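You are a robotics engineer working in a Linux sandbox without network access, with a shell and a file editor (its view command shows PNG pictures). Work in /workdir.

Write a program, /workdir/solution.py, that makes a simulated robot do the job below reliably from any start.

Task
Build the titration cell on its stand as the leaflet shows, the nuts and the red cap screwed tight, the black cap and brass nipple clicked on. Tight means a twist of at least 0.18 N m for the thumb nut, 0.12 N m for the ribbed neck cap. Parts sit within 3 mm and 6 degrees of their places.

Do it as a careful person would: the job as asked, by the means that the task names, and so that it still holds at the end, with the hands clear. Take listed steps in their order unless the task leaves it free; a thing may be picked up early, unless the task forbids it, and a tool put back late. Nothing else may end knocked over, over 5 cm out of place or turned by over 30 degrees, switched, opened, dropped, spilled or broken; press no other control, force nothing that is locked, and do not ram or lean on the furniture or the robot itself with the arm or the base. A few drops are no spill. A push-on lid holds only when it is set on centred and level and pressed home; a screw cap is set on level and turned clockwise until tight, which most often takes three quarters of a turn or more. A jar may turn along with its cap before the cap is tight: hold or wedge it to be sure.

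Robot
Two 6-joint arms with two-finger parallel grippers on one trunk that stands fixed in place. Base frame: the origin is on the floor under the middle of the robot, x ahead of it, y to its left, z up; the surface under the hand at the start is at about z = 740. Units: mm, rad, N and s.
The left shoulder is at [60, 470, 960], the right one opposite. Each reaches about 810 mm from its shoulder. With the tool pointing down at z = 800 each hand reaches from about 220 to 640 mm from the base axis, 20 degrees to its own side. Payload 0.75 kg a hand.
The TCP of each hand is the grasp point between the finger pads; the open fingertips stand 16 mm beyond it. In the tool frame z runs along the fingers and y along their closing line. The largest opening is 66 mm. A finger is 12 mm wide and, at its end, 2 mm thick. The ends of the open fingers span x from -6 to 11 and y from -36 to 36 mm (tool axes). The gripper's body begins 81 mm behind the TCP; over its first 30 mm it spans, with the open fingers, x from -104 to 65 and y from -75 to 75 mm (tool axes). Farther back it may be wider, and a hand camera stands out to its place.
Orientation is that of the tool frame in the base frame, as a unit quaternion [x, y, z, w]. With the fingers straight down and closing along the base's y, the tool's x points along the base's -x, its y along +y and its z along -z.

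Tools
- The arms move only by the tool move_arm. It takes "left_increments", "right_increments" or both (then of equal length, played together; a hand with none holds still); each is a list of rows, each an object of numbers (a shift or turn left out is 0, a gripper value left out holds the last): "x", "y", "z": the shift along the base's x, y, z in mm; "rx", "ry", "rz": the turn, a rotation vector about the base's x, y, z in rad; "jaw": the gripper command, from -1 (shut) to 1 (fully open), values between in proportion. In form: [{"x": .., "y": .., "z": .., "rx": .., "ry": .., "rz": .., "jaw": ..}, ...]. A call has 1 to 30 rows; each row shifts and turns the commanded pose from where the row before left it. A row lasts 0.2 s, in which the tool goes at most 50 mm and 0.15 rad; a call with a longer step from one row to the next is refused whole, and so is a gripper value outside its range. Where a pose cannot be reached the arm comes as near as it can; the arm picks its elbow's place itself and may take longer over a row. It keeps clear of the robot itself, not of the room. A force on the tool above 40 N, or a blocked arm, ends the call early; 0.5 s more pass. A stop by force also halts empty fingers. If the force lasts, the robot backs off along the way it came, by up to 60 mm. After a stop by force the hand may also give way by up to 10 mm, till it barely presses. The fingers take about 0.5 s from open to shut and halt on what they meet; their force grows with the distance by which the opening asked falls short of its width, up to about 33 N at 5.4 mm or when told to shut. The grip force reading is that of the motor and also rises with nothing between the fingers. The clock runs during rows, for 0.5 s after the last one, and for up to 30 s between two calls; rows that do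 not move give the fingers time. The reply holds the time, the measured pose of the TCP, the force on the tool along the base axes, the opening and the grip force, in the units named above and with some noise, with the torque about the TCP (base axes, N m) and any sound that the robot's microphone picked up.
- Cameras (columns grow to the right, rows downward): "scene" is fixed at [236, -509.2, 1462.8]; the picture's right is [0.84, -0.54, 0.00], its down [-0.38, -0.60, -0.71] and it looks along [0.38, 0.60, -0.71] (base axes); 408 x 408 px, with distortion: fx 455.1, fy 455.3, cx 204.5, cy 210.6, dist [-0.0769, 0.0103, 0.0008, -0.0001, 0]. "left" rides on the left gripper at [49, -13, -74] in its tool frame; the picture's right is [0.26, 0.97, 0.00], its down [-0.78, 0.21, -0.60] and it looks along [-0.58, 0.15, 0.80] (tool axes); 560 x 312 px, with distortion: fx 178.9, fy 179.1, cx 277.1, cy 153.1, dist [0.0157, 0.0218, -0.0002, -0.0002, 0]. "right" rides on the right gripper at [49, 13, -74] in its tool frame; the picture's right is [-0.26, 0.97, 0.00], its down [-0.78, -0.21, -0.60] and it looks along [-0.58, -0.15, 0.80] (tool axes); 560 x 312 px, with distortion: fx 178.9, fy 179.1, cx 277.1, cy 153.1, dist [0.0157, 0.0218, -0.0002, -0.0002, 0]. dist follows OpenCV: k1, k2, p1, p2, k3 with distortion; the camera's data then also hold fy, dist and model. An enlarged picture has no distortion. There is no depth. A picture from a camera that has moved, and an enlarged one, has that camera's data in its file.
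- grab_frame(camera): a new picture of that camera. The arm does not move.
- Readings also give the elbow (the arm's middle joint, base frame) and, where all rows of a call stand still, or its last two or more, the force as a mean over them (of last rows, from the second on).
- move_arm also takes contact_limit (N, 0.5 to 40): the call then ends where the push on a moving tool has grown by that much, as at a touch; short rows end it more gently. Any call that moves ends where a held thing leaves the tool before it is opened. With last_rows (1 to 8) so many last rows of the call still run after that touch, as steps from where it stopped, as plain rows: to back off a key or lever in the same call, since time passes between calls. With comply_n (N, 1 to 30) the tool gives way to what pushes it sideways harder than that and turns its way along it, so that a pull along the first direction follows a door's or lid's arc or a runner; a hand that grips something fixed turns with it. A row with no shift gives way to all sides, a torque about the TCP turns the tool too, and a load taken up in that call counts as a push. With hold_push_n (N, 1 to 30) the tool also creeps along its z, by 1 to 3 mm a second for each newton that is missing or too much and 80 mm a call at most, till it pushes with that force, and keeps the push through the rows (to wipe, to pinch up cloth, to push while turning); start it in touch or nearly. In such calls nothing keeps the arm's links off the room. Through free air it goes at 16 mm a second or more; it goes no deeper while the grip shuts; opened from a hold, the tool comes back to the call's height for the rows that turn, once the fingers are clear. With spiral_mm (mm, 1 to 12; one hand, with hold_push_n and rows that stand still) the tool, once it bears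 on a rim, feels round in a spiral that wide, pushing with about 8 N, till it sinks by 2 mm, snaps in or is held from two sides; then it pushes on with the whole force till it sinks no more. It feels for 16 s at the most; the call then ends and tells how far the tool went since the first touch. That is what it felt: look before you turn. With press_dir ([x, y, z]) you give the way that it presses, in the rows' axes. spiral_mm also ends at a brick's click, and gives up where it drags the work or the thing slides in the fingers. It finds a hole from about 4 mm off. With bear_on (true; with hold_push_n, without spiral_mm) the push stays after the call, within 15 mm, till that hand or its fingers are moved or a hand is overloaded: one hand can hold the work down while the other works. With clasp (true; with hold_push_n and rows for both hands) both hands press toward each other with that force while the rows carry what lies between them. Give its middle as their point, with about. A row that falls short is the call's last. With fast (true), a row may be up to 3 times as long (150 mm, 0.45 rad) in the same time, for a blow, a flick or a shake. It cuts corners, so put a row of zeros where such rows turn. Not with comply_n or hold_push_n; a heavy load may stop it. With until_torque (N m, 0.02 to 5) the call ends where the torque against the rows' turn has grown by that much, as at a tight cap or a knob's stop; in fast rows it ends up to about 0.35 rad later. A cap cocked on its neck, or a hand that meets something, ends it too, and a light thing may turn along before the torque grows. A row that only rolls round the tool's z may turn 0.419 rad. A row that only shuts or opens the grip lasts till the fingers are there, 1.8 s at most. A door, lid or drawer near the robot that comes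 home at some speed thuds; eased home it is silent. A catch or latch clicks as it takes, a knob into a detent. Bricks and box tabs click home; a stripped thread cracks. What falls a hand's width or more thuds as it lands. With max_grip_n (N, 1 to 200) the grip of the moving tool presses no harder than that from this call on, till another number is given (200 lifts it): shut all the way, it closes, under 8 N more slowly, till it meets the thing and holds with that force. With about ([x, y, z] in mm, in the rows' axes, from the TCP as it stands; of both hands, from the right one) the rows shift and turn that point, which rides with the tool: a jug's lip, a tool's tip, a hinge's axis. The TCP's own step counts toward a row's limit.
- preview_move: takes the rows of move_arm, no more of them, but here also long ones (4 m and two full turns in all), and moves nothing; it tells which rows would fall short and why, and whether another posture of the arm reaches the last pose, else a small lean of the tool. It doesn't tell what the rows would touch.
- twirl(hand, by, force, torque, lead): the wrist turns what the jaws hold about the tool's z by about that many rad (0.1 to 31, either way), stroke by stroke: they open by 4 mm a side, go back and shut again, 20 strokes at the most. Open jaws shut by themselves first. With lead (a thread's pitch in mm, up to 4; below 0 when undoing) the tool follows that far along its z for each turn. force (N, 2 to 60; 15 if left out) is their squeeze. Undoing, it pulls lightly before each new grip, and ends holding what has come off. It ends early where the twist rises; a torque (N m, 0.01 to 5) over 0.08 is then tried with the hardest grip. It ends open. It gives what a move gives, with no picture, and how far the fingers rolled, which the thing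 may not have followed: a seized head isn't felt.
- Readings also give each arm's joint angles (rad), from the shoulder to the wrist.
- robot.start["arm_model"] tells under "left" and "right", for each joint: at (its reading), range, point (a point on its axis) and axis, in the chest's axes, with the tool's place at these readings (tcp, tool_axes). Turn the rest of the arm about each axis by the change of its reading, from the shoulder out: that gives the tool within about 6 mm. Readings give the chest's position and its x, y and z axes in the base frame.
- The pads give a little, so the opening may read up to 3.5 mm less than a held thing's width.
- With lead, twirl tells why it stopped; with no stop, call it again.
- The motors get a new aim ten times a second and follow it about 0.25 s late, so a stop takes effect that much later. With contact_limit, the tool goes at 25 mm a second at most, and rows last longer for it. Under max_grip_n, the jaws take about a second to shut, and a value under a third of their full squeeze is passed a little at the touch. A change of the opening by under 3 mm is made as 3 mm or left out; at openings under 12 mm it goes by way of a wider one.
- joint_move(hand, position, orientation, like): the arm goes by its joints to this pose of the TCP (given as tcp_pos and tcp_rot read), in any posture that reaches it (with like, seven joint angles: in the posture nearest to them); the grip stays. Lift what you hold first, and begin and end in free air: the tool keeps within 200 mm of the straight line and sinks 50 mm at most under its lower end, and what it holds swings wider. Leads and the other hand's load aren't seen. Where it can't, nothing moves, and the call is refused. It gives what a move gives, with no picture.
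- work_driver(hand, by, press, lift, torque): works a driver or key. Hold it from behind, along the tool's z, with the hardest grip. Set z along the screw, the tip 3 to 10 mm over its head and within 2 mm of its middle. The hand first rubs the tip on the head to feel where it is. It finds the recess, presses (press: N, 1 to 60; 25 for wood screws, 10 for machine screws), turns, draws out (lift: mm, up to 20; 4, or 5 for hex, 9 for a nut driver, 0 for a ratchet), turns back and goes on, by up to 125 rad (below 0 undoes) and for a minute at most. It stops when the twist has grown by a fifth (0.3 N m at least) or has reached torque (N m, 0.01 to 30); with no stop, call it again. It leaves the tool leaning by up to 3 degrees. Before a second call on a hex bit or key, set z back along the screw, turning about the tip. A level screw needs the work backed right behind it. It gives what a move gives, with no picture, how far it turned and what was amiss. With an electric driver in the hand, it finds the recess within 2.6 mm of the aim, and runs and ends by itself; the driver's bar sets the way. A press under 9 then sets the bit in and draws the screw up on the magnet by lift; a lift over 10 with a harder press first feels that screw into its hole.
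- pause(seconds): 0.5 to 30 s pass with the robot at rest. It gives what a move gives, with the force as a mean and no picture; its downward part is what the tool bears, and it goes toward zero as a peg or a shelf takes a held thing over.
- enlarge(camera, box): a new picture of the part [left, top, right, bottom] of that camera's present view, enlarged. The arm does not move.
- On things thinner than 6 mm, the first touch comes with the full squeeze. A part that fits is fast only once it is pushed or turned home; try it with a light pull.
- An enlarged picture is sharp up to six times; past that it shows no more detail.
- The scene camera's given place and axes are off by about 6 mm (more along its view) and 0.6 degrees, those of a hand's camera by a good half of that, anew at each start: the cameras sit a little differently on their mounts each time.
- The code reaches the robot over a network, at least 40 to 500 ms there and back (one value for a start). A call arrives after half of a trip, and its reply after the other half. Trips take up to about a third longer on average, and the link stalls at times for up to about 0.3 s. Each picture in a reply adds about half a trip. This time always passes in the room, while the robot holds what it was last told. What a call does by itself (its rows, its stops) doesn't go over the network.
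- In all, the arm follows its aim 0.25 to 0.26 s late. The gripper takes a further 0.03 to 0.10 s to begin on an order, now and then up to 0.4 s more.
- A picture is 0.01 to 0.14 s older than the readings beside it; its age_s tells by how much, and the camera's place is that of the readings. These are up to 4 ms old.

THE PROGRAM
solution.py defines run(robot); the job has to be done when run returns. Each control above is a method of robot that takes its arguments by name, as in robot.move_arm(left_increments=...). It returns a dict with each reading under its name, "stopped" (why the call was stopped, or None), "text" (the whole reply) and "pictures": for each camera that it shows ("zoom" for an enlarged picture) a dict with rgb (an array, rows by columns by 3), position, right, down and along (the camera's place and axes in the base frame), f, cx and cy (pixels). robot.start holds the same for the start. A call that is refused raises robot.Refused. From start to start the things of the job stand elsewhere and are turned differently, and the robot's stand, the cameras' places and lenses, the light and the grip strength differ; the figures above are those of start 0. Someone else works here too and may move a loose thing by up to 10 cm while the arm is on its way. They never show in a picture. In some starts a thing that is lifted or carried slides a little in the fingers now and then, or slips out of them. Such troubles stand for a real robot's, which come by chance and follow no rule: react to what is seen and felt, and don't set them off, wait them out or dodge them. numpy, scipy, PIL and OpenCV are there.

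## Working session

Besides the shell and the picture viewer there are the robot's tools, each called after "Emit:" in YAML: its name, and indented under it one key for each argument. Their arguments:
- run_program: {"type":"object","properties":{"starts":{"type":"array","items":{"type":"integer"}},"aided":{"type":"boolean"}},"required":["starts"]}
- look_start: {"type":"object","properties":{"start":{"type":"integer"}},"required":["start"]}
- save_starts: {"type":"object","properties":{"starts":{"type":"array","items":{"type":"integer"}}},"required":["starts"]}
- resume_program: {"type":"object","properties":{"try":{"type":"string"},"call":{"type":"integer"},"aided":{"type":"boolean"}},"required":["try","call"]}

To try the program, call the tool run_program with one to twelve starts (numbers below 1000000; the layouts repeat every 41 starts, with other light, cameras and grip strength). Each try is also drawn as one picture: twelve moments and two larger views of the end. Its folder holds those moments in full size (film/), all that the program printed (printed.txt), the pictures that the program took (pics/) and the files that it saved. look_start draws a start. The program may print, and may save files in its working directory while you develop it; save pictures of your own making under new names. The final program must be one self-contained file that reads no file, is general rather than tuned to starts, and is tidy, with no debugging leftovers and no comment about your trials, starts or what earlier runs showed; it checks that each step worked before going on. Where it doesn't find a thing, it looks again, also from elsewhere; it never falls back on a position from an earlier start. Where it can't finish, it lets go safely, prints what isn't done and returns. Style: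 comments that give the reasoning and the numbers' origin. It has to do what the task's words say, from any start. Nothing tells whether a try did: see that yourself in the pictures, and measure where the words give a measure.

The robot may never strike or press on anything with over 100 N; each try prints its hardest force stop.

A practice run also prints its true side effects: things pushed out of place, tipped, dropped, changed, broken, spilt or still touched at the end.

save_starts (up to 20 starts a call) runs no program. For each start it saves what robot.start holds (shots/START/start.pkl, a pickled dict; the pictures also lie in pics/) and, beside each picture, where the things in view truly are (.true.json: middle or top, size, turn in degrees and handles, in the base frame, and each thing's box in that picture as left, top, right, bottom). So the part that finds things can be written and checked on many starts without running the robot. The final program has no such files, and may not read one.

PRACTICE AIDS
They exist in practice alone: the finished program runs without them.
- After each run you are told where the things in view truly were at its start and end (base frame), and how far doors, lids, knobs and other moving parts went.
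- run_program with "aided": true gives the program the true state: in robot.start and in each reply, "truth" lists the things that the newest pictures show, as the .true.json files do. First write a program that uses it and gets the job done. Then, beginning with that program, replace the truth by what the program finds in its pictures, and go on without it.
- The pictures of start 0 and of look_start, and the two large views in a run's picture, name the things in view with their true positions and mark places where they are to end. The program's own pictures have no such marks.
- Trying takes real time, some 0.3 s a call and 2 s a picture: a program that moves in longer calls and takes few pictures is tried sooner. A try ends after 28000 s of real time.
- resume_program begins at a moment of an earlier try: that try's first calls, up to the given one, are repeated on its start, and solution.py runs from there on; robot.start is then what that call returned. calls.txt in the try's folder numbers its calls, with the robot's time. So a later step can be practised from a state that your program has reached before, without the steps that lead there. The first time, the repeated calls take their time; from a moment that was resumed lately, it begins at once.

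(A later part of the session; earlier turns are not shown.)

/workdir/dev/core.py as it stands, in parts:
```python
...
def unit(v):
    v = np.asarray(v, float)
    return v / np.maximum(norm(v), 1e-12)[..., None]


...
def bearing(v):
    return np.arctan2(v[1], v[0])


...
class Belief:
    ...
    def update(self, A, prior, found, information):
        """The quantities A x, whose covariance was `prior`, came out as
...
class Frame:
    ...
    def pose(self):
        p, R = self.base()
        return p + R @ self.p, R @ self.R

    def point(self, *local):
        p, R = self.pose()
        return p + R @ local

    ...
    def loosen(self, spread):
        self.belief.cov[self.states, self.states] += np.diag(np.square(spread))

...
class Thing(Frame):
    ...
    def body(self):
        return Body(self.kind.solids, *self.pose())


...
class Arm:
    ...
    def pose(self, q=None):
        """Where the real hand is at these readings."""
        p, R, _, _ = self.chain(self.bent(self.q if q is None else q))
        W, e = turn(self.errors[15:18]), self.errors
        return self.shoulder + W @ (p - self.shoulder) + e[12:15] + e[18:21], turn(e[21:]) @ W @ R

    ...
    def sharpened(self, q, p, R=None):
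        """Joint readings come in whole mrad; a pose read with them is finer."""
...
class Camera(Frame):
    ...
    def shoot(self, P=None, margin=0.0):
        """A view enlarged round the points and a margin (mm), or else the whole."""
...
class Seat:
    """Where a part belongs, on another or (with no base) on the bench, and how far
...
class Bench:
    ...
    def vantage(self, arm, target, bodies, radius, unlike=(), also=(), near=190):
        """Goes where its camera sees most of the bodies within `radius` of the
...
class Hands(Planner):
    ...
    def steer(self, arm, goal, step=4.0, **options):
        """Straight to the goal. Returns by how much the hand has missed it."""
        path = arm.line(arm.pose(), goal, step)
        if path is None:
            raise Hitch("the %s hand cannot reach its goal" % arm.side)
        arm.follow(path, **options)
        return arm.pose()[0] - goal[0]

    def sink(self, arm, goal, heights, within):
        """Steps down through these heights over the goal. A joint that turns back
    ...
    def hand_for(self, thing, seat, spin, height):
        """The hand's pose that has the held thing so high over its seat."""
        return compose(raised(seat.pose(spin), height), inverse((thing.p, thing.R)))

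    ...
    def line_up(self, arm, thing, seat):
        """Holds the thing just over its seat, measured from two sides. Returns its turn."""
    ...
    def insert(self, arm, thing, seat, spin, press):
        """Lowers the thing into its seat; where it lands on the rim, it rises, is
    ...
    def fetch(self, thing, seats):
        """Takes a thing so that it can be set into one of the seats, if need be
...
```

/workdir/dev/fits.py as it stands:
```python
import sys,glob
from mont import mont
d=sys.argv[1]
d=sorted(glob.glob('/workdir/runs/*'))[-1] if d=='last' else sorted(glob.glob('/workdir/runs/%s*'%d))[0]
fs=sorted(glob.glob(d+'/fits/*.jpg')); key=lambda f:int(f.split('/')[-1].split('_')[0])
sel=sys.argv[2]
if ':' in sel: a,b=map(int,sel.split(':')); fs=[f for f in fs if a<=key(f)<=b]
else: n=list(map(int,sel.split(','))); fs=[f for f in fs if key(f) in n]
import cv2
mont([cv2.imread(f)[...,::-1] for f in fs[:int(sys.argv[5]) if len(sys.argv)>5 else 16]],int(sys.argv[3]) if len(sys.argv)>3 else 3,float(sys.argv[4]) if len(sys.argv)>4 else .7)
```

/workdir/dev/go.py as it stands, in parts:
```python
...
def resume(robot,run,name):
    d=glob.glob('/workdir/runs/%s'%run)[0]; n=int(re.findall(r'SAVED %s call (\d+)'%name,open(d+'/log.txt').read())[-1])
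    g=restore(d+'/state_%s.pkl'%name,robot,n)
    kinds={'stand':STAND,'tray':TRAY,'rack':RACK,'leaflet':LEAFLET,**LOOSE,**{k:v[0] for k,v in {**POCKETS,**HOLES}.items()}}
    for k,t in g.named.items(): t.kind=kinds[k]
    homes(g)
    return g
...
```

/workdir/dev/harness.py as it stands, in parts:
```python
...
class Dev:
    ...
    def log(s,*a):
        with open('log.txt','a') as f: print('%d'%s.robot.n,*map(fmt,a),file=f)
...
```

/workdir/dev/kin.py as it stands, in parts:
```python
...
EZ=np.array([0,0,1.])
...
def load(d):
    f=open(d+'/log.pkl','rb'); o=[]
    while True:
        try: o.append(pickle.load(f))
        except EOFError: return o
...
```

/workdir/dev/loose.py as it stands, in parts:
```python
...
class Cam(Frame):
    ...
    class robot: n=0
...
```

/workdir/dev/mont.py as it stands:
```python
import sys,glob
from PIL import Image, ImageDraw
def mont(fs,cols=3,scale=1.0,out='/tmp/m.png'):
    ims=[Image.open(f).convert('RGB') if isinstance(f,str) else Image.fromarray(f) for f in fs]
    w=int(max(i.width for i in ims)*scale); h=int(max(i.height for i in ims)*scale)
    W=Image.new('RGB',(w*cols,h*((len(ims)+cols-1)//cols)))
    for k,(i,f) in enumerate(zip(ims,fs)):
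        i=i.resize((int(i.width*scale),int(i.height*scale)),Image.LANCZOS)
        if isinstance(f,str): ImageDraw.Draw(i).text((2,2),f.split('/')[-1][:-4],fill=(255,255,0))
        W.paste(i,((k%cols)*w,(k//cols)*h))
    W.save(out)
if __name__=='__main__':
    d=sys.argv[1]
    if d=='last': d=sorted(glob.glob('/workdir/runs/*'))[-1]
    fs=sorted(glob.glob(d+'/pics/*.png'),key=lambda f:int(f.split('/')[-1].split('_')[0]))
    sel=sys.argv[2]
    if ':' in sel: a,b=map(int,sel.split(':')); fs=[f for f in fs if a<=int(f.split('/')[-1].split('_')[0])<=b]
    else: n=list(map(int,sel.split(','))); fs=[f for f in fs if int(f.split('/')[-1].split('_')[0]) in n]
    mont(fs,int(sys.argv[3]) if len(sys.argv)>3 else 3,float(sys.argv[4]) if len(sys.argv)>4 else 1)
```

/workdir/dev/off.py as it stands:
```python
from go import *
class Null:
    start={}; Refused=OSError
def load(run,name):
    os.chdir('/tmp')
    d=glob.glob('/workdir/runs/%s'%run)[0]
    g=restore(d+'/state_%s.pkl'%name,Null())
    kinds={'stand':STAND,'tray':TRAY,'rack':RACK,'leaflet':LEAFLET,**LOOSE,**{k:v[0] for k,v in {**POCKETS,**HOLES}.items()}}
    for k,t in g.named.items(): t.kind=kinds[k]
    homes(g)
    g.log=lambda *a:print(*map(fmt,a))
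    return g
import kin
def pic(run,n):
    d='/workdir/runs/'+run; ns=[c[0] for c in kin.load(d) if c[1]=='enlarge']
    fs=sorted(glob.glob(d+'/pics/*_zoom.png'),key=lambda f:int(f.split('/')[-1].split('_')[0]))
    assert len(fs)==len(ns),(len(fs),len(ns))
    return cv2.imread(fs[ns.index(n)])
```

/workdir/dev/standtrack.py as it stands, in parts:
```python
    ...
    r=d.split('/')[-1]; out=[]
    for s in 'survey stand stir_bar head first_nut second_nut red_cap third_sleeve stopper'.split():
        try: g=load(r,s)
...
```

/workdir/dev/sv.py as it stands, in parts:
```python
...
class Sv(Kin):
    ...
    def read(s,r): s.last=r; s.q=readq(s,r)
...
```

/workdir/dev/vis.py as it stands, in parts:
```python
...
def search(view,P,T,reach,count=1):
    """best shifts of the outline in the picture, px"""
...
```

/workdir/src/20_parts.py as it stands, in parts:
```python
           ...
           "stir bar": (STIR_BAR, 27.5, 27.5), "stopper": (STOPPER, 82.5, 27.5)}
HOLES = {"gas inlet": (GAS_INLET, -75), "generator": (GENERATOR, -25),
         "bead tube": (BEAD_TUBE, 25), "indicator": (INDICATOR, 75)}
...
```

```bash
cd /workdir/dev; python3 - <<'E'
import kin,numpy as np
np.set_printoptions(precision=3,suppress=True,linewidth=160)
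L={c[0]:c for c in kin.load('/workdir/runs/076_start20')}
print(L[0][3]['arm_model']['left']['range'])
rows=L[84][2]['left_increments']; print(np.cumsum([[r[k] for k in ('x','y','z','rx','ry','rz')] for r in rows],0)[[0,5,10,15,20]])
for n in range(90,112):
    c=L[n]; r=c[3]; k=[x for x in c[2] if 'incr' in x]
    print(n,c[1],k and (k[0],len(c[2][k[0]])),r.get('left_tcp_pos'),r.get('left_joint angles'),r.get('left_ft_force'),r.get('right_tcp_pos'),r.get('stopped'))
E
grep -h "drag \|dragged" ../runs/076_start20/log.txt; grep -B3 -A3 blocked ../runs/064_start135/log.txt | cut -c1-150
```

```text
[[-3.05433, 3.05433], [-1.81514, 1.22173], [0.0, 0.0], [0.03491, 3.10669], [-3.05433, 3.05433], [-1.8326, 2.19911], [-3.05433, 3.05433]]
[[ -22.1    -25.5      5.5     -0.047    0.039   -0.016]
 [ -42.2    -46.9      6.3     -0.051    0.042   -0.014]
 [ -62.5    -68.2      7.1     -0.054    0.045   -0.013]
 [ -82.8    -89.4      8.      -0.057    0.048   -0.013]
 [-103.2   -110.5      8.9     -0.06     0.051   -0.014]]
90 move_arm ('left_increments', 7) [371.6, 152.6, 1075.2] [0.791, 0.063, 0.0, 1.482, 0.009, 1.257, 0.016] [-3.1, 4.1, -3.5] [324.9, -332.7, 1017.7] None
91 enlarge [] None None None None None
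92 move_arm ('left_increments', 13) [403.1, 5.3, 861.8] [0.93, 0.89, 0.0, 0.819, 0.014, 1.384, 0.052] [-5.8, 7.5, 0.2] [324.9, -332.7, 1017.6] None
93 enlarge [] None None None None None
94 move_arm ('left_increments', 6) [401.5, 5.0, 819.8] [0.932, 0.927, 0.0, 0.89, 0.017, 1.272, 0.047] [2.2, -1.4, 1.3] [325.0, -332.7, 1017.6] None
95 enlarge [] None None None None None
96 move_arm ('left_increments', 2) [402.2, 5.6, 811.2] [0.93, 0.944, 0.0, 0.885, 0.017, 1.269, 0.045] [-5.3, 7.3, 0.0] [325.0, -332.7, 1017.6] None
97 move_arm ('left_increments', 1) [401.7, 5.3, 805.7] [0.932, 0.948, 0.0, 0.901, 0.017, 1.246, 0.045] [1.6, -2.1, 1.0] [325.0, -332.7, 1017.6] None
98 move_arm ('left_increments', 1) [400.8, 4.7, 802.7] [0.932, 0.953, 0.0, 0.897, 0.017, 1.246, 0.051] [-4.4, 6.4, 0.5] [325.0, -332.7, 1017.6] None
99 move_arm ('left_increments', 1) [401.2, 5.8, 800.8] [0.932, 0.956, 0.0, 0.899, 0.016, 1.243, 0.056] [-2.8, 4.5, 0.2] [325.0, -332.7, 1017.6] None
100 move_arm ('left_increments', 1) [402.2, 6.5, 798.5] [0.93, 0.96, 0.0, 0.901, 0.016, 1.239, 0.045] [1.4, -3.4, 1.3] [325.0, -332.7, 1017.6] None
101 move_arm ('left_increments', 2) [401.7, 6.1, 798.4] [0.93, 0.96, 0.0, 0.901, 0.017, 1.237, 0.033] [0.7, -2.5, 5.6] [325.0, -332.7, 1017.6] None
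102 move_arm ('left_increments', 12) [375.7, -14.3, 799.9] [0.983, 0.967, 0.0, 0.883, 0.035, 1.25, 0.148] [11.8, 19.1, 9.1] [325.0, -332.7, 1017.6] None
103 move_arm ('left_increments', 6) [356.5, -26.9, 800.8] [1.014, 0.965, 0.0, 0.883, 0.059, 1.246, 0.169] [15.8, 10.4, 6.1] [325.0, -332.7, 1017.5] None
104 move_arm ('left_increments', 2) [348.5, -31.6, 801.1] [1.023, 0.967, 0.0, 0.876, 0.079, 1.255, 0.164] [9.5, 14.2, -1.5] [325.0, -332.7, 1017.5] None
105 move_arm ('left_increments', 2) [344.8, -32.7, 801.0] [1.03, 0.965, 0.0, 0.881, 0.079, 1.253, 0.168] [2.1, -6.7, 1.7] [325.0, -332.7, 1017.5] None
106 move_arm ('left_increments', 2) [345.9, -32.4, 801.1] [1.028, 0.965, 0.0, 0.883, 0.08, 1.253, 0.166] [-1.7, 1.5, -1.6] [325.0, -332.7, 1017.5] None
107 move_arm ('left_increments', 9) [345.3, -31.4, 853.4] [1.026, 0.902, 0.0, 0.826, 0.08, 1.374, 0.171] [-0.3, 1.0, -3.4] [325.0, -332.7, 1017.5] None
108 move_arm ('left_increments', 20) [335.8, 323.5, 1024.3] [0.475, -0.304, 0.0, 2.03, 0.024, 1.168, -0.04] [3.5, -1.6, 1.4] [325.0, -332.7, 1017.5] None
109 move_arm ('right_increments', 12) [335.5, 324.0, 1023.9] [0.475, -0.305, 0.0, 2.033, 0.024, 1.168, -0.04] [3.7, -2.1, 1.3] [311.6, -95.6, 1001.4] None
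110 enlarge [] None None None None None
111 move_arm ('right_increments', 14) [335.1, 324.1, 1023.5] [0.473, -0.307, 0.0, 2.035, 0.024, 1.166, -0.04] [3.0, -1.7, 0.7] [547.9, -129.3, 864.4] None
83    drag 9 [-77.9 -91.4   0. ] [-2.8  3.9  2. ]
101    drag 9 [-52.6 -37.9   0. ] [ 0.5 -1.1  4. ]
102    drag 12 [-27.  -17.6   0. ] [11.8 19.1  9.1]
103    drag 15 [-8.2 -4.9 -0. ] [15.8 10.4  6.1]
104    drag 18 [-0.3 -0.2 -0. ] [ 9.5 14.2 -1.5]
110 dragged [-4.7 -0.3 -0. ] -57.25
91    drag 24 [-12.8  -7.   -0. ] [13.6 14.2 11.8]
92    drag 27 [-11.9  -6.6  -0. ] [10.4 22.7  6.6]
93 TEXT stops so far: 1
93 TEXT stopped in row 3 (left hand): the arm was blocked; the commanded pose is now the measured one
94 TEXT stops so far: 1
94 LOST stand the left arm was stopped on its way
95 TEXT stops so far: 1
```

```bash
cd /workdir; cat > /tmp/a.py <<'E'
import glob,re,numpy as np
np.set_printoptions(precision=1,suppress=True,linewidth=160)
R=[];fin=[];n=[]
for f in sorted(glob.glob('/workdir/runs/07[126]_*/log.txt')+glob.glob('/workdir/runs/06[34]_*/log.txt')):
    T=open(f).read()
    d=re.findall(r'drag (\d+) \[([^\]]*)\] \[([^\]]*)\]',T)
    for a,b,c in d:
        if int(a)>9:
            c=np.array(c.split(),float); R.append((np.hypot(*c[:2]),c[2]))
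    n.append(max([int(a) for a,_,_ in d]+[0]))
    fin.append(len(re.findall('dragged',T)))
R=np.array(R); print('horizontal',np.percentile(R[:,0],[10,50,90,100]),'vertical',np.percentile(R[:,1],[0,10,50,90,100]),np.corrcoef(R.T)[0,1]); print(np.bincount(n)[9::3],np.bincount(fin))
E
python3 /tmp/a.py
```

```text
horizontal [15.3 18.7 21.8 25.2] vertical [-13.6  -7.3  -0.1  10.6  14.7] 0.5284737231349061
[ 0 29 16  5  1  2  3] [ 1 55]
```

```bash
cd /workdir; ls dev/attic; cat dev/pour.py; for f in dev/attic/*pour*; do grep -n -A62 "def pour" $f | head -90; done; for d in runs/069_* runs/070_*; do echo $d $(tail -1 $d/printed.txt | cut -c1-120) $(grep -c "SEATED bar" $d/log.txt) $(grep "LOST" $d/log.txt | cut -c1-50 | tr '\n' ';'); done
```

```text
80_skills_pour.py
90_job_pour.py
90_job_pour_last.py
from go import *
def force_pour(n=1):
    """Makes the first n looks into the cup after a drop report the bar 5 mm off."""
    old,look=Job.drop_in,Job.lies_in; left=[n]; fresh=[False]
    def drop_in(s,*a):
        old(s,*a); left[0]-=1; fresh[0]=True
    def lies_in(s,bar,seat):
        ok=look(s,bar,seat)
        s.log('true offset' if fresh[0] else 'after pour',ok,bar.point(0,0,12.5)-seat.pose()[0])
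        if fresh[0] and left[0]>=0: bar.p=bar.p+[6,0,0]
        fresh[0]=False
        return ok
    Job.drop_in,Job.lies_in=drop_in,lies_in
194:    def pour_out(self, bar, cup):
195-        """Holds the cup on its side, its mouth toward a clear stretch of the bench, and tips it on
196-        until its wall slopes by 32 degrees. A bar that falls far tumbles away, so the lip stays
197-        10 mm over the bench; the hand is rolled over, to have its slim side beneath by then."""
198-        bodies, runs = [t.body() for t in self.things], []
199-        for x, y, heading in itertools.product(range(310, 560, 30), range(-260, 480, 40), range(0, 360, 20)):
200-            run = [x, y, TABLE + 5] + np.outer(np.arange(0, 140, 20), rz(heading * DEG)[:, 0])
201-            room = min((run[:, :2] - BENCH[0]).min() - 30, (BENCH[1] - run[:, :2]).min(), 70)
202-            runs += [(min(body.clearance(run, room) for body in bodies), Seat(None, seat.at + 10 * EZ, 4, seat.R, True))
203-                     for seat in on_bench(CUP, run[0], rz(heading * DEG) @ ry(122 * DEG))]
204-        ways = (self.plan(cup, [seat for room, seat in runs if room > least], np.pi) for least in (65, 50, 35))
205-        way = next((way for way in ways if way.ease > -2), None)
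206-        self.log("pour", way and (way.ease, way.arm.side, way.seat.at, way.seat.R[:, 2], lean(-way.hand[1]) / DEG))
207-        if way:
208-            self.take(cup, way)
209-            tipped = self.hand_for(cup, way.seat, 0, 0)
210-            level = tipped[0] + 25 * EZ, turn(0.8 * unit(np.cross(way.seat.R[:, 2], EZ))) @ tipped[1]
211-            self.go(way.arm, way.arm.solve(*level))
212-            self.steer(way.arm, tipped, 2)
213-            self.log("poured", cup.point(0, 0, 75), cup.pose()[1][:, 2], way.arm.force)
214-            bar.put(None, cup.point(0, 0, 130), bar.R, np.zeros(6))
215-            self.steer(way.arm, level)
216-            self.refit(way.arm, cup)
217-
218-    def lay_in(self, bar, seat, in_ring):
219-        """The stir bar is to lie in the middle of the cup, along the line of the posts. No finger
220-        reaches the bottom, so a bar that has bounced astray is poured out and dropped in anew."""
221-        cup, stand = seat.base, in_ring.base
222-        for pourings_left in (3, 2, 1, 0):
223-            if bar.parent is not cup:
224-                self.drop_in(bar, seat, bearing(stand.R[:, 0]))
225-            if self.lies_in(bar, seat):
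226-                off, axis = bar.point(0, 0, bar.kind.top / 2) - seat.pose()[0], bar.pose()[1][:, 2]
227-                self.log("SEATED bar", off @ stand.R, np.arcsin(axis @ stand.R[:, 1]) / DEG)
228-                if norm(off) < 2.8 and abs(axis @ stand.R[:, 1]) < np.sin(5.5 * DEG):
229-                    return True
230-            if pourings_left:
231-                with contextlib.suppress(Hitch):
232-                    self.pour_out(bar, cup)
233-                self.persist(cup, in_ring, lambda: self.place(cup, in_ring))
234-                if bar.parent is None and not self.lies_in(bar, seat):
235-                    self.find(bar, fallen=True)
236-        # The rest can be built all the same.
237-        self.flaws.append("the stir bar is not seen within 3 mm and 6 degrees of its place in the cup")
238-        return True
239-
240-    def steps(self):
241-        """The leaflet's steps 2 to 11: what to do with which part, its seat, and more.
242-        The entries are the lengths by which two parts overlap."""
243-        t = self.named
244-        stand, cup, head = t["stand"], t["cup"], t["head"]
245-        for ordinal, at in zip(("first", "second"), POSTS):
246-            yield self.place, ordinal + " spacer", Seat(stand, (*at, 40), 107)
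247-        in_ring = Seat(stand, (0, 0, 40), 12)
248-        yield self.place, "cup", in_ring
249-        # The bar goes in before the gasket narrows the cup's mouth.
250-        yield self.lay_in, "stir bar", Seat(cup, (0, 0, 7.5), 68, ry(np.pi / 2)), in_ring
251-        # A fingertip may land on the cup's rim as early as the gasket's skirt (6 deep) would. The
252-        # skirt has 2 mm of play, so any landing counts as within, and the look afterwards decides.
253-        yield self.place, "gasket", Seat(cup, (0, 0, 75), 9.5)
254-        yield self.place, "head", Seat(stand, (0, 0, 119.6), 27.4, keyed=True)
255-        # The torques leave 0.1 N m for the reading's noise and the wrist's own friction.
256-        for ordinal, at in zip(("first", "second"), POSTS):
194:    def pour_out(self, bar, cup):
195-        """Holds the cup on its side, its mouth toward a clear stretch of the bench, and tips it on
196-        until its wall slopes by 32 degrees. A bar that falls far tumbles away, so the lip stays
197-        10 mm over the bench; the hand is rolled over, to have its slim side beneath by then."""
198-        bodies, runs = [t.body() for t in self.things], []
199-        for x, y, heading in itertools.product(range(310, 560, 30), range(-260, 480, 40), range(0, 360, 20)):
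200-            run = [x, y, TABLE + 5] + np.outer(np.arange(0, 140, 20), rz(heading * DEG)[:, 0])
201-            room = min((run[:, :2] - BENCH[0]).min() - 30, (BENCH[1] - run[:, :2]).min(), 70)
202-            runs += [(min(body.clearance(run, room) for body in bodies), Seat(None, seat.at + 10 * EZ, 4, seat.R, True))
203-                     for seat in on_bench(CUP, run[0], rz(heading * DEG) @ ry(122 * DEG))]
204-        ways = (self.plan(cup, [seat for room, seat in runs if room > least], np.pi) for least in (65, 50, 35))
205-        way = next((way for way in ways if way.ease > -2), None)
206-        self.log("pour", way and (way.ease, way.arm.side, way.seat.at, way.seat.R[:, 2], lean(-way.hand[1]) / DEG))
207-        if way:
208-            self.take(cup, way)
209-            tipped = self.hand_for(cup, way.seat, 0, 0)
210-            level = tipped[0] + 25 * EZ, turn(0.8 * unit(np.cross(way.seat.R[:, 2], EZ))) @ tipped[1]
211-            self.go(way.arm, way.arm.solve(*level))
212-            self.steer(way.arm, tipped, 2)
213-            self.log("poured", cup.point(0, 0, 75), cup.pose()[1][:, 2], way.arm.force)
214-            bar.put(None, cup.point(0, 0, 130), bar.R, np.zeros(6))
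215-            self.steer(way.arm, level)
216-            self.refit(way.arm, cup)
217-
218-    def lay_in(self, bar, seat, in_ring):
219-        """The stir bar is to lie in the middle of the cup, along the line of the posts. No finger
220-        reaches the bottom, so a bar that has bounced astray is poured out and dropped in anew."""
221-        cup, stand = seat.base, in_ring.base
222-        for pourings_left in (3, 2, 1, 0):
223-            if bar.parent is not cup:
224-                self.drop_in(bar, seat, bearing(stand.R[:, 0]))
225-            if self.lies_in(bar, seat):
226-                off, axis = bar.point(0, 0, bar.kind.top / 2) - seat.pose()[0], bar.pose()[1][:, 2]
227-                self.log("SEATED bar", off @ stand.R, np.arcsin(axis @ stand.R[:, 1]) / DEG)
228-                if norm(off) < 2.8 and abs(axis @ stand.R[:, 1]) < np.sin(5.5 * DEG):
229-                    return True
230-            if pourings_left:
231-                with contextlib.suppress(Hitch):
232-                    self.pour_out(bar, cup)
233-                self.persist(cup, in_ring, lambda: self.place(cup, in_ring))
234-                if bar.parent is None and not self.lies_in(bar, seat):
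235-                    self.find(bar, fallen=True)
236-        # The rest can be built all the same.
237-        self.flaws.append("the stir bar is not seen within 3 mm and 6 degrees of its place in the cup")
238-        return True
239-
240-    def steps(self):
241-        """The leaflet's steps 2 to 11: what to do with which part, its seat, and more.
242-        The entries are the lengths by which two parts overlap."""
243-        t = self.named
244-        stand, cup, head = t["stand"], t["cup"], t["head"]
245-        for ordinal, at in zip(("first", "second"), POSTS):
246-            yield self.place, ordinal + " spacer", Seat(stand, (*at, 40), 107)
247-        in_ring = Seat(stand, (0, 0, 40), 12)
248-        yield self.place, "cup", in_ring
249-        # The bar goes in before the gasket narrows the cup's mouth.
250-        yield self.lay_in, "stir bar", Seat(cup, (0, 0, 7.5), 68, ry(np.pi / 2)), in_ring
251-        # A fingertip may land on the cup's rim as early as the gasket's skirt (6 deep) would. The
252-        # skirt has 2 mm of play, so any landing counts as within, and the look afterwards decides.
253-        yield self.place, "gasket", Seat(cup, (0, 0, 75), 9.5)
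254-        yield self.place, "head", Seat(stand, (0, 0, 119.6), 27.4, keyed=True)
255-        # The torques leave 0.1 N m for the reading's noise and the wrist's own friction.
256-        for ordinal, at in zip(("first", "second"), POSTS):
runs/069_start123 stopped after stir bar 4
runs/069_start125 stopped after stir bar 4 653 LOST cup it does not go into its place;
runs/069_start127 stopped after stir bar 4
runs/069_start129 stopped after stir bar 4
runs/069_start131 stopped after stir bar 4
runs/069_start133 stopped after stir bar 4 76 LOST gasket it is not where it was;97 LOST gasket it slipped out of the left hand;
runs/069_start136 stopped after stir bar 4 425 LOST cup it does not go into its place;
runs/069_start139 stopped after stir bar 4
runs/070_start124 FAILED after ['cup'] Trouble('no hand can bring the stir bar to its place') 1 314 LOST cup it has slid in the fingers;
runs/070_start127 FAILED after ['cup'] Trouble('no hand can bring the stir bar to its place') 1
runs/070_start129 stopped after stir bar 3
runs/070_start133 FAILED after ['cup'] Trouble('no hand can bring the stir bar to its place') 1
runs/070_start137 stopped after stir bar 4 325 LOST cup it slipped out of the right hand;425 LOST cup it is not where it was;
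runs/070_start139 FAILED after ['cup'] Trouble('no hand can bring the stir bar to its place') 1
```

```bash
cd /workdir; cat > dev/poke0.py <<'E'
from go import *
def bar_truth(g,cup):
    r=g.robot.grab_frame(camera='scene'); T={t['name']:t for t in r['truth']}
    for cam in ('left','right'):
        if 'small stir bar' in T and 'cell cup' in T: break
        r=g.robot.grab_frame(camera=cam); T.update({t['name']:t for t in r['truth']})
    if 'small stir bar' not in T: return None
    b,c=T['small stir bar'],T['cell cup']; return np.subtract(b['middle'],c['middle'])[:2],b.get('turn',b.get('turned',b))
def setup(robot,run):
    g=resume(robot,run,'stir_bar'); g.stop=None
    rod,cup,bar=(g.named[n] for n in ('gas inlet','cup','stir bar'))
    seat=Seat(cup,(0,0,3+1.8-rod.kind.foot),70)
    arm=g.fetch(rod,[seat]).arm; spin=g.line_up(arm,rod,seat)
    def at(xy,h=0):
        p,R=g.hand_for(rod,seat,spin,h); return p+np.r_[xy,0],R
    def tip(): return rod.point(0,0,rod.kind.foot)-cup.point(0,0,3)
    return g,arm,rod,cup,bar,at,tip
def state(bar,cup): return (bar.point(0,0,12.5)-cup.pose()[0])[:2],unit(bar.pose()[1][:2,2])
def look(g,arm,bar,cup,rod):
    bar.loosen([3,3,0.05,0,0,0.2]); ok=[]
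    for cam in (arm.other.camera,arm.camera):
        v=cam.shoot(cup.point(0,0,12)[None],36); ok+=[g.fit(v,cup,cup.parent),g.fit(v,rod),g.fit(v,bar)]
    c,u=state(bar,cup); g.log('LOOK',ok,c,bearing(u)/DEG,'truth',bar_truth(g,cup))
E
cat > solution.py <<'E'
import sys; sys.path.insert(0,'/workdir/dev')
from poke0 import *
def run(robot):
    g,arm,rod,cup,bar,at,tip=setup(robot,'076_start25')
    c,u=state(bar,cup); n=np.array([-u[1],u[0]]); n*=np.sign(n@c); g.log('start',c,bearing(u)/DEG,bar_truth(g,cup))
    g.sink(arm,at(c,15),(50,30,15,5,0),1.0)
    g.vantage(arm.other,cup.point(0,0,7),[bar.body()],15)
    look(g,arm,bar,cup,rod)
    # top drag sideways
    for h in (10,8,6.5,5,3.5): g.steer(arm,at(c,h),learn=0); g.log('down',h,tip(),arm.force)
    for k in (3,6,9): g.steer(arm,at(c-k*n,4),1.5,learn=0); g.log('drag',k,tip(),arm.force)
    g.steer(arm,at(c-9*n,15)); look(g,arm,bar,cup,rod)
    # top drag along
    c,u=state(bar,cup); u*=-np.sign(u@c)
    g.sink(arm,at(c,10),(6,3,0),1.0)
    for h in (8,6.5,5,3.5): g.steer(arm,at(c,h),learn=0); g.log('down',h,tip(),arm.force)
    for k in (2,4,6): g.steer(arm,at(c+k*u,4),1.5,learn=0); g.log('drag',k,tip(),arm.force)
    g.steer(arm,at(c+6*u,15)); look(g,arm,bar,cup,rod)
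    # side push at one end
    c,u=state(bar,cup); n=np.array([-u[1],u[0]]); n*=np.sign(n@c); s=c+7*u
    g.sink(arm,at(s+9*n,10),(6,3,0),1.0)
    for h in (6,3,0): g.steer(arm,at(s+9*n,h),learn=0); g.log('down',h,tip(),arm.force)
    for k in (6,3): g.steer(arm,at(s+k*n,0),1.5,learn=0); g.log('push',k,tip(),(tip()[:2]-s)@n,arm.force)
    g.steer(arm,at(s+4*n,15)); look(g,arm,bar,cup,rod)
E
grep SAVED runs/076_start25/log.txt | grep stir
```

```text
261 SAVED stir_bar call 261
```

Emit:
resume_program:
  try: "runs/076_start25"
  call: 261
  aided: true

```text
start 25: the program crashed; ended at 476 s after 18 calls; force stops 0; side effects: tc green is still touched; picture: runs/077_start25/film.png
truly, at the start (base frame, mm): cell stand middle [470.0, 53.0, 813.0], turned -97.0 degrees; cell cup middle [653.0, 246.0, 777.0], turned -102.0 degrees; cell gasket middle [432.0, 249.0, 745.0], turned -79.0 degrees; cell head middle [478.0, 388.0, 754.0], turned -74.0 degrees; spacer middle [525.0, -104.0, 784.0], turned -91.0 degrees; spacer middle [523.0, -159.0, 784.0], turned -91.0 degrees; small stir bar middle [522.0, -214.0, 756.0], turned -91.0 degrees; joint sleeve middle [470.0, -103.0, 754.0], turned -91.0 degrees; joint sleeve middle [468.0, -158.0, 754.0], turned -91.0 degrees; joint sleeve middle [467.0, -213.0, 754.0], turned -91.0 degrees; septum plug middle [466.0, -268.0, 751.0], turned -91.0 degrees; generator electrode middle [650.0, -8.0, 806.0], turned -97.0 degrees; indicator electrode middle [638.0, -107.0, 810.0], turned -97.0 degrees; gas inlet middle [656.0, 42.0, 807.0], turned -97.0 degrees; bead tube middle [644.0, -57.0, 848.0], turned -97.0 degrees; vent stopper middle [521.0, -269.0, 754.0], turned -91.0 degrees
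truly, at the end (base frame, mm): cell stand middle [381.0, 36.0, 813.0], turned -99.0 degrees; cell cup middle [381.0, 35.0, 817.0], turned -135.0 degrees; cell gasket middle [432.0, 249.0, 745.0], turned -79.0 degrees; cell head middle [478.0, 388.0, 754.0], turned -74.0 degrees; spacer middle [390.0, 90.0, 820.0], turned -30.0 degrees; spacer middle [372.0, -18.0, 820.0], turned -80.0 degrees; small stir bar middle [396.0, 37.0, 788.0], turned 0.0 degrees; joint sleeve middle [469.0, -103.0, 754.0], turned -92.0 degrees; joint sleeve middle [467.0, -158.0, 754.0], turned -92.0 degrees; joint sleeve middle [466.0, -213.0, 754.0], turned -92.0 degrees; septum plug middle [465.0, -268.0, 751.0], turned -91.0 degrees; generator electrode middle [650.0, -8.0, 806.0], turned -97.0 degrees; indicator electrode middle [638.0, -107.0, 810.0], turned -97.0 degrees; gas inlet middle [382.0, 37.0, 920.0], turned -143.0 degrees; bead tube middle [644.0, -57.0, 848.0], turned -97.0 degrees; vent stopper middle [520.0, -270.0, 754.0], turned -92.0 degrees
Traceback (most recent call last):
  File "solution.py", line 5, in run
    c,u=state(bar,cup); n=np.array([-u[1],u[0]]); n*=np.sign(n@c); g.log('start',c,bearing(u)/DEG,bar_truth(g,cup))
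                                                                                                  ~~~~~~~~~^^^^^^^
  File "/workdir/dev/poke0.py", line 8, in bar_truth
    b,c=T['small stir bar'],T['cell cup']; return np.subtract(b['middle'],c['middle'])[:2],b.get('turn',b.get('turned',b))
                                                              ~^^^^^^^^^^
KeyError: 'middle'
```

```bash
cd /workdir/dev; python3 - <<'E'
import kin
L=kin.load('/workdir/runs/077_start25')
print([t for t in L[-1][3]['truth'] if t['name'] in('small stir bar','cell cup')])
E
```

```text
[{'name': 'cell cup', 'centre': [381.0, 35.0, 817.0], 'size': [66.0, 66.0, 75.0], 'yaw': -135.0, 'tilt': 0, 'foot_top_z': [780.0, 855.0]}, {'name': 'small stir bar', 'centre': [396.0, 37.0, 788.0], 'size': [9.0, 9.0, 25.0], 'yaw': 0.0, 'tilt': 90, 'foot_top_z': [782.0, 794.0]}]
```

```bash
cd /workdir; sed -i "s/b\['middle'\],c\['middle'\]/b['centre'],c['centre']/; s/b.get('turn',b.get('turned',b))/b['yaw']-90/" dev/poke0.py
```

```text
(no output)
```

Emit:
resume_program:
  try: "runs/076_start25"
  call: 261
  aided: true

```text
start 25: the program ran to its end; ended at 521 s after 68 calls; force stops 0; side effects: tc green is still touched; picture: runs/078_start25/film.png
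truly, at the start (base frame, mm): cell stand middle [470.0, 53.0, 813.0], turned -97.0 degrees; cell cup middle [653.0, 246.0, 777.0], turned -102.0 degrees; cell gasket middle [432.0, 249.0, 745.0], turned -79.0 degrees; cell head middle [478.0, 388.0, 754.0], turned -74.0 degrees; spacer middle [525.0, -104.0, 784.0], turned -91.0 degrees; spacer middle [523.0, -159.0, 784.0], turned -91.0 degrees; small stir bar middle [522.0, -214.0, 756.0], turned -91.0 degrees; joint sleeve middle [470.0, -103.0, 754.0], turned -91.0 degrees; joint sleeve middle [468.0, -158.0, 754.0], turned -91.0 degrees; joint sleeve middle [467.0, -213.0, 754.0], turned -91.0 degrees; septum plug middle [466.0, -268.0, 751.0], turned -91.0 degrees; generator electrode middle [650.0, -8.0, 806.0], turned -97.0 degrees; indicator electrode middle [638.0, -107.0, 810.0], turned -97.0 degrees; gas inlet middle [656.0, 42.0, 807.0], turned -97.0 degrees; bead tube middle [644.0, -57.0, 848.0], turned -97.0 degrees; vent stopper middle [521.0, -269.0, 754.0], turned -91.0 degrees
truly, at the end (base frame, mm): cell stand middle [381.0, 36.0, 813.0], turned -99.0 degrees; cell cup middle [382.0, 35.0, 817.0], turned -138.0 degrees; cell gasket middle [432.0, 249.0, 745.0], turned -79.0 degrees; cell head middle [478.0, 388.0, 754.0], turned -74.0 degrees; spacer middle [390.0, 90.0, 820.0], turned -30.0 degrees; spacer middle [372.0, -18.0, 820.0], turned -80.0 degrees; small stir bar middle [393.0, 33.0, 788.0], turned 173.0 degrees; joint sleeve middle [469.0, -103.0, 754.0], turned -92.0 degrees; joint sleeve middle [467.0, -158.0, 754.0], turned -92.0 degrees; joint sleeve middle [466.0, -213.0, 754.0], turned -92.0 degrees; septum plug middle [465.0, -268.0, 751.0], turned -91.0 degrees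; generator electrode middle [650.0, -8.0, 806.0], turned -97.0 degrees; indicator electrode middle [638.0, -107.0, 810.0], turned -97.0 degrees; gas inlet middle [401.0, 29.0, 850.0], turned -152.0 degrees; bead tube middle [644.0, -57.0, 848.0], turned -97.0 degrees; vent stopper middle [520.0, -270.0, 754.0], turned -92.0 degrees
```

```bash
cd /workdir; grep -v sink runs/078_start25/log.txt | cut -c1-170; cd dev; python3 fits.py 078_start25 20:40 4 0.5 8
```

```text
261 plan gas inlet (6, 'left', 51)
263.1 left gas inlet 0.63 [116] d [0.5 0.5 0.3] [ 0.6  0.4 -0.1] 0.07s
265.2 left gas inlet 0.70 [91] d [0.1 0.  0. ] [-0.  -0.1 -0. ] 0.09s
271 grasped gas inlet 16.70 17.70 [-0.2 -0.2 -0.1] [-3.4  1.7  1. ]
272 lifted 16.40 [-0.6  1.2 -2.3]
272 plan gas inlet (11, 'left', 51)
276.3 right cup 0.59 0.70 [123  84] d [-0.1 -0.2 -0.3] [-0.  0.  0.] 0.17s
276.4 right gas inlet 0.61 [121] d [0.9 1.1 0. ] [ 1.1 -0.7 -0. ] 0.07s
277.5 left cup 0.00 0.66 [ 0 31] d [ 0.2  0.2 -0.1] [ 0.  -0.   0.1] 0.05s
277.6 left gas inlet 0.66 [101] d [ 0.1 -2.   0.9] [1.  0.2 0. ] 0.08s
278 start [14.1  1.5] -81.27 (array([15.,  2.]), -90.0)
285.7 right cup 0.72 0.60 [246 442] d [-0.2 -0.6  0.8] [ 0.1 -0.   0. ] 0.24s
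285.8 right gas inlet 0.53 [51] d [-0.  -0.4 -0.1] [-0.3  0.1  0. ] 0.08s
285.9 right stir bar 0.41 [60] d [1.3 0.  0. ] [ 0.   0.  -9.2] 0.07s
286.10 left cup 0.78 0.70 [333 135] d [ 0.1  0.3 -0.1] [-0.1  0.1  0. ] 0.28s
286.11 left gas inlet 0.61 [52] d [-0.   0.2 -0. ] [-0.1  0.2  0. ] 0.08s
286.12 left stir bar 0.00 [0] d [0. 0. 0.] [0. 0. 0.] 0.01s
287 LOOK [np.True_, np.True_, np.True_, np.True_, np.True_, np.False_] [15.4  1.7] -90.43 truth (array([15.,  2.]), -90.0)
288 down 10 [14.4 -0.8 13.2] [-2.3  2.2  1.5]
289 down 8 [13.   0.8  9.8] [-0.2 -0.5  3.5]
290 down 6.50 [14.2  0.3 10. ] [-2.7  2.7  3.2]
291 down 5 [14.4 -0.1  9.7] [ 0.1 -0.8  5.3]
292 down 3.50 [14.4 -0.1  9.6] [ 1.1 -0.6  6.7]
293 drag 3 [13.7 -1.2  9.7] [2.6 0.1 7.8]
294 drag 6 [7.8 0.7 7.3] [ 3.4 -2.5 -1.9]
295 drag 9 [4.1 1.5 5.9] [ 4.4 -3.2 -2.7]
297.13 right cup 0.73 0.61 [249 441] d [ 0.2 -0.4  0.4] [ 0.1  0.  -0. ] 0.26s
297.14 right gas inlet 0.61 [52] d [0.3 0.3 0.1] [ 0.2 -0.1 -0. ] 0.06s
297.15 right stir bar 0.38 [64] d [-1.4 -0.9  0. ] [0.1 0.  0.8] 0.06s
298.16 left cup 0.76 0.69 [305 117] d [ 0.5 -0.2  0.2] [ 0. -0.  0.] 0.23s
298.17 left gas inlet 0.51 [62] d [ 0.1 -0.1  0. ] [ 0.  -0.1 -0. ] 0.06s
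298.18 left stir bar 0.00 [0] d [0. 0. 0.] [0. 0. 0.] 0.01s
299 LOOK [np.True_, np.True_, np.False_, np.True_, np.True_, np.False_] [15.4  1.7] -90.38 truth (array([14.,  1.]), -269.0)
303 down 8 [13.9  1.1 10. ] [ 1.5 -0.1  1.7]
304 down 6.50 [15.1  1.   9.9] [-4.3  2.   1.7]
305 down 5 [16.1 -0.  10.1] [-3.6  3.5  2.2]
306 down 3.50 [17.3 -0.2  9.7] [ 1.2 -0.1  4.9]
307 drag 2 [17.1 -0.7  9.9] [-3.6  2.9  3.1]
308 drag 4 [17.1 -1.8  9.8] [-3.9  4.9  4.6]
309 drag 6 [18.3 -5.2  9.8] [-3.4  3.6  3.9]
311.19 right cup 0.74 0.62 [253 433] d [ 0.  -0.2 -0. ] [ 0. -0. -0.] 0.29s
311.20 right gas inlet 0.56 [57] d [ 0.1 -0.  -0. ] [-0. -0. -0.] 0.08s
311.21 right stir bar 0.49 [60] d [-0.6 -3.7  0. ] [ 0.1 -0.  -1.9] 0.08s
312.22 left cup 0.82 0.67 [247 110] d [ 0.1  0.1 -0.1] [-0. -0.  0.] 0.24s
312.23 left gas inlet 0.47 [108] d [-0.  -0.1 -0.1] [0. 0. 0.] 0.09s
312.24 left stir bar 0.00 [0] d [0. 0. 0.] [0. 0. 0.] 0.01s
313 LOOK [np.True_, np.True_, np.True_, np.True_, np.True_, np.False_] [14.8 -1.9] -92.29 truth (array([15., -2.]), 88.0)
321 down 6 [ 21.6 -10.9  11.1] [-3.2  1.1  7.7]
322 down 3 [21.1 -9.6  2.7] [-1.5 -0.7  2.9]
323 down 0 [21.2 -9.4  2. ] [-3.4  3.1  6.7]
324 push 6 [21.1 -9.3  2.3] 6.59 [ 3.2 -4.  -2.4]
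325 push 3 [21.4 -7.9  2.3] 6.79 [ 5.8 -3.2 -1.3]
327.25 right cup 0.67 0.63 [244 431] d [0.4 0.3 0. ] [-0.  0. -0.] 0.26s
327.26 right gas inlet 0.09 [57] d [-0.1  0.   0. ] [0. 0. 0.] 0.07s
327.27 right stir bar 0.51 [65] d [-2.4  0.   0. ] [ 0.1 -0.  -4.5] 0.06s
328.28 left cup 0.79 0.66 [247 110] d [0.4 0.5 0.3] [-0.1  0.   0. ] 0.18s
328.29 left gas inlet 0.19 [117] d [-0.   0.1 -0. ] [-0.  -0.1 -0. ] 0.07s
328.30 left stir bar 0.00 [0] d [0. 0. 0.] [0. 0. 0.] 0.01s
329 LOOK [np.True_, np.False_, np.True_, np.True_, np.False_, np.False_] [12.3 -1.9] -96.79 truth (array([11., -2.]), 83.0)Traceback (most recent call last):
  File "/workdir/dev/fits.py", line 10, in <module>
    mont([cv2.imread(f)[...,::-1] for f in fs[:int(sys.argv[5]) if len(sys.argv)>5 else 16]],int(sys.argv[3]) if len(sys.argv)>3 else 3,float(sys.argv[4]) if len(sys.argv)>4 else .7)
    ~~~~^^^^^^^^^^^^^^^^^^^^^^^^^^^^^^^^^^^^^^^^^^^^^^^^^^^^^^^^^^^^^^^^^^^^^^^^^^^^^^^^^^^^^^^^^^^^^^^^^^^^^^^^^^^^^^^^^^^^^^^^^^^^^^^^^^^^^^^^^^^^^^^^^^^^^^^^^^^^^^^^^^^^^^^^^^^^^^
  File "/workdir/dev/mont.py", line 5, in mont
    w=int(max(i.width for i in ims)*scale); h=int(max(i.height for i in ims)*scale)
          ~~~^^^^^^^^^^^^^^^^^^^^^^
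ValueError: max() iterable argument is empty
```

```bash
cd /workdir/dev; cat > /tmp/a.py <<'E'
import glob,re,numpy as np,kin,pickle
from off import *
rows=[]
for d in sorted(glob.glob('/workdir/runs/0[5-7]*')):
    if not re.search(r'/0(52|63|64|71|72|76)',d): continue
    T=open(d+'/log.txt').read()
    m=re.search(r'(\d+) bar at \[([^\]]*)\]',T); s=re.search(r'SEATED bar (True |False )?\[([^\]]*)\] ([-\d.]+)',T)
    if not(m and s): continue
    n=int(m.group(1)); L={c[0]:c for c in kin.load(d)}
    ng=[int(x) for x in re.findall(r'(\d+) grasped stir bar',T) if int(x)<n][-1]
    side=[k for k in L[n+1][2] if 'increments' in k][0].split('_')[0]
    try: g=load(d.split('/')[-1],'stir_bar')
    except Exception as e: print(d,e); continue
    arm=getattr(g,side); arm.errors[18:]=0
    def R(k):
        r=L[k][3]; q=arm.sharpened(np.delete(r[side+'_joint angles'],2),r[side+'_tcp_pos']); return arm.pose(q)[1]
    def pitch(k0,k):
        R0=R(k0); u=unit(np.cross(R0[:,1],EZ)); return np.arcsin((R(k)@R0.T@u)[2])/DEG
    off=[float(x) for x in s.group(2).split()]
    if s.group(1)=='False ': off[0]=10
    fits=re.findall(r'\d+\.\d+ (left|right) stir bar ([\d.]+) \[(\d+)\] d \[([^\]]*)\] \[([^\]]*)\]',T[T.index('%d grasped stir bar'%ng):m.start()])
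    rows.append((np.hypot(*off[:2]),d[-12:],side,pitch(ng,n),pitch(ng,n+1),pitch(ng-1,n),[(f[1],f[4].split()) for f in fits]))
rows.sort(key=lambda r:-r[0])
for r in rows[:14]: print('%.1f %s %s %.2f %.2f %.2f'%r[:6],r[6])
a=np.array([r[3:6] for r in rows[7:]]); print(len(a),a.mean(0).round(2),a.std(0).round(2), np.std(a[:,1]-a[:,0]).round(2),np.std(a[:,2]-a[:,0]).round(2))
np.set_printoptions(precision=2); print(a.mean(0),a.std(0))
E
python3 - < /tmp/a.py
```

```text
14.1 /076_start25 left -0.08 -0.05 0.07 [('0.55', ['0.5', '-0.1', '0.2']), ('0.57', ['0.4', '-0.', '-0.3'])]
10.6 /052_start48 right -0.00 -0.08 0.05 [('0.56', ['-0.4', '-0.', '-0.1']), ('0.58', ['0.2', '-0.', '-0.8'])]
10.0 072_start180 left -0.35 -0.44 -0.77 [('0.62', ['0.9', '-0.2', '-0.1']), ('0.42', ['0.4', '-0.1', '-0.4'])]
9.5 /064_start98 left -0.40 -0.56 -0.38 [('0.53', ['0.4', '-0.1', '0.2']), ('0.61', ['-0.9', '0.2', '1.6'])]
7.6 /052_start54 left -0.99 -0.96 -0.95 [('0.55', ['-0.2', '0.1', '0.4']), ('0.36', ['-0.3', '0.1', '0.5'])]
7.3 /064_start99 left -0.30 -0.17 -0.35 [('0.65', ['-0.2', '0.', '0.']), ('0.44', ['0.2', '-0.', '-0.3'])]
4.7 072_start183 left -0.31 -0.38 0.27 [('0.50', ['1.', '-0.3', '-0.1']), ('0.68', ['-0.4', '0.1', '0.6'])]
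2.8 /052_start49 left 1.44 1.25 1.50 [('0.57', ['0.8', '-0.1', '0.1']), ('0.42', ['0.4', '-0.1', '-0.3'])]
2.5 071_start173 right -0.19 -0.17 -0.18 [('0.58', ['-2.8', '0.2', '0.2']), ('0.42', ['0.2', '-0.', '0.7'])]
2.3 /052_start57 left 0.18 -0.03 0.20 [('0.51', ['0.4', '-0.1', '-0.3']), ('0.33', ['0.2', '-0.1', '-0.1'])]
2.2 /063_start95 left -0.38 -0.33 -0.43 [('0.53', ['-0.', '0.', '0.1']), ('0.61', ['-0.3', '0.1', '0.8'])]
2.1 /063_start94 right -0.33 -0.21 -0.31 [('0.57', ['-0.8', '0.2', '0.2']), ('0.36', ['-0.1', '0.', '-0.3'])]
2.1 /063_start90 left -0.12 -0.40 -0.64 [('0.53', ['-1.1', '0.2', '-0.1']), ('0.52', ['0.2', '-0.', '0.8'])]
2.1 072_start177 left -0.51 -0.29 -0.48 [('0.58', ['0.4', '-0.1', '0.1']), ('0.37', ['-0.4', '0.1', '0.1'])]
59 [-0.3 -0.3 -0.3] [0.4 0.4 0.4] 0.17 0.19
[-0.3  -0.31 -0.3 ] [0.4  0.42 0.44]
```

```bash
cd /workdir/dev; cat > bp.py <<'E'
import glob,re,numpy as np,kin,sys
from scipy.spatial.transform import Rotation as Ro
out=[]
for d in sorted(glob.glob('/workdir/runs/%s_*'%sys.argv[1])):
    T=open(d+'/log.txt').read(); L={c[0]:c for c in kin.load(d)}
    G=[int(x) for x in re.findall(r'(\d+) grasped stir bar',T)]
    for l in open(d+'/drops.txt'):
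        f=l.split(); n=int(f[-1])-2; ng=[x for x in G if x<n][-1]
        while not any('jaw' in r and -1<r['jaw']<-0.3 for k,v in L[n][2].items() if 'incr' in k for r in v): n-=1
        side=[k for k in L[n][2] if 'increments' in k][0].split('_')[0]
        def R(k):
            q=np.delete(L[k][3][side+'_joint angles'],2); s=1 if side=='right' else -1
            return Ro.from_euler('ZYZYZ'[:3],[s*q[0],q[1]+q[2],s*q[3]]).as_matrix()@Ro.from_euler('YZ',[q[4],s*q[5]]).as_matrix()
        def pitch(k0,k):
            R0=R(k0); u=np.cross(R0[:,1],[0,0,1]); return np.degrees(np.arcsin((R(k)@R0.T@u)[2]))
        out.append((pitch(ng,n-1),pitch(ng,n),pitch(ng-1,n),float(f[1]),abs(float(f[4]))>3.2 or f[2]=='0',f[0]))
for name in [None]+sorted({o[5] for o in out}):
  a=np.array([o[:5] for o in out if name in(None,o[5])],float); print('==',name,len(a),int(a[:,4].sum()))
  for j,lab in enumerate(['before','after','from open','believed']):
    p=abs(a[:,j]); print('%10s'%lab,' '.join('%s-%s: %d/%d'%(lo,hi,a[(p>=lo)&(p<hi),4].sum(),((p>=lo)&(p<hi)).sum()) for lo,hi in zip([0,.25,.5,.8,1.2,1.8,2.5],[.25,.5,.8,1.2,1.8,2.5,9])))
E
python3 bp.py 075
```

```text
== None 170 55
    before 0-0.25: 1/13 0.25-0.5: 5/27 0.5-0.8: 5/23 0.8-1.2: 5/21 1.2-1.8: 14/39 1.8-2.5: 12/27 2.5-9: 13/20
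     after 0-0.25: 1/12 0.25-0.5: 5/26 0.5-0.8: 4/27 0.8-1.2: 3/15 1.2-1.8: 13/41 1.8-2.5: 16/29 2.5-9: 13/20
 from open 0-0.25: 2/16 0.25-0.5: 5/22 0.5-0.8: 4/20 0.8-1.2: 2/23 1.2-1.8: 15/41 1.8-2.5: 14/30 2.5-9: 13/18
  believed 0-0.25: 8/46 0.25-0.5: 1/7 0.5-0.8: 1/4 0.8-1.2: 5/27 1.2-1.8: 14/40 1.8-2.5: 15/33 2.5-9: 11/13
== A 87 26
    before 0-0.25: 1/7 0.25-0.5: 2/10 0.5-0.8: 3/13 0.8-1.2: 2/11 1.2-1.8: 6/21 1.8-2.5: 5/13 2.5-9: 7/12
     after 0-0.25: 0/6 0.25-0.5: 4/14 0.5-0.8: 2/13 0.8-1.2: 0/7 1.2-1.8: 6/22 1.8-2.5: 7/13 2.5-9: 7/12
 from open 0-0.25: 1/7 0.25-0.5: 3/11 0.5-0.8: 2/11 0.8-1.2: 0/12 1.2-1.8: 7/23 1.8-2.5: 6/13 2.5-9: 7/10
  believed 0-0.25: 5/24 0.25-0.5: 0/2 0.5-0.8: 1/3 0.8-1.2: 2/15 1.2-1.8: 5/19 1.8-2.5: 7/17 2.5-9: 6/7
== B 83 29
    before 0-0.25: 0/6 0.25-0.5: 3/17 0.5-0.8: 2/10 0.8-1.2: 3/10 1.2-1.8: 8/18 1.8-2.5: 7/14 2.5-9: 6/8
     after 0-0.25: 1/6 0.25-0.5: 1/12 0.5-0.8: 2/14 0.8-1.2: 3/8 1.2-1.8: 7/19 1.8-2.5: 9/16 2.5-9: 6/8
 from open 0-0.25: 1/9 0.25-0.5: 2/11 0.5-0.8: 2/9 0.8-1.2: 2/11 1.2-1.8: 8/18 1.8-2.5: 8/17 2.5-9: 6/8
  believed 0-0.25: 3/22 0.25-0.5: 1/5 0.5-0.8: 0/1 0.8-1.2: 3/12 1.2-1.8: 9/21 1.8-2.5: 8/16 2.5-9: 5/6
```

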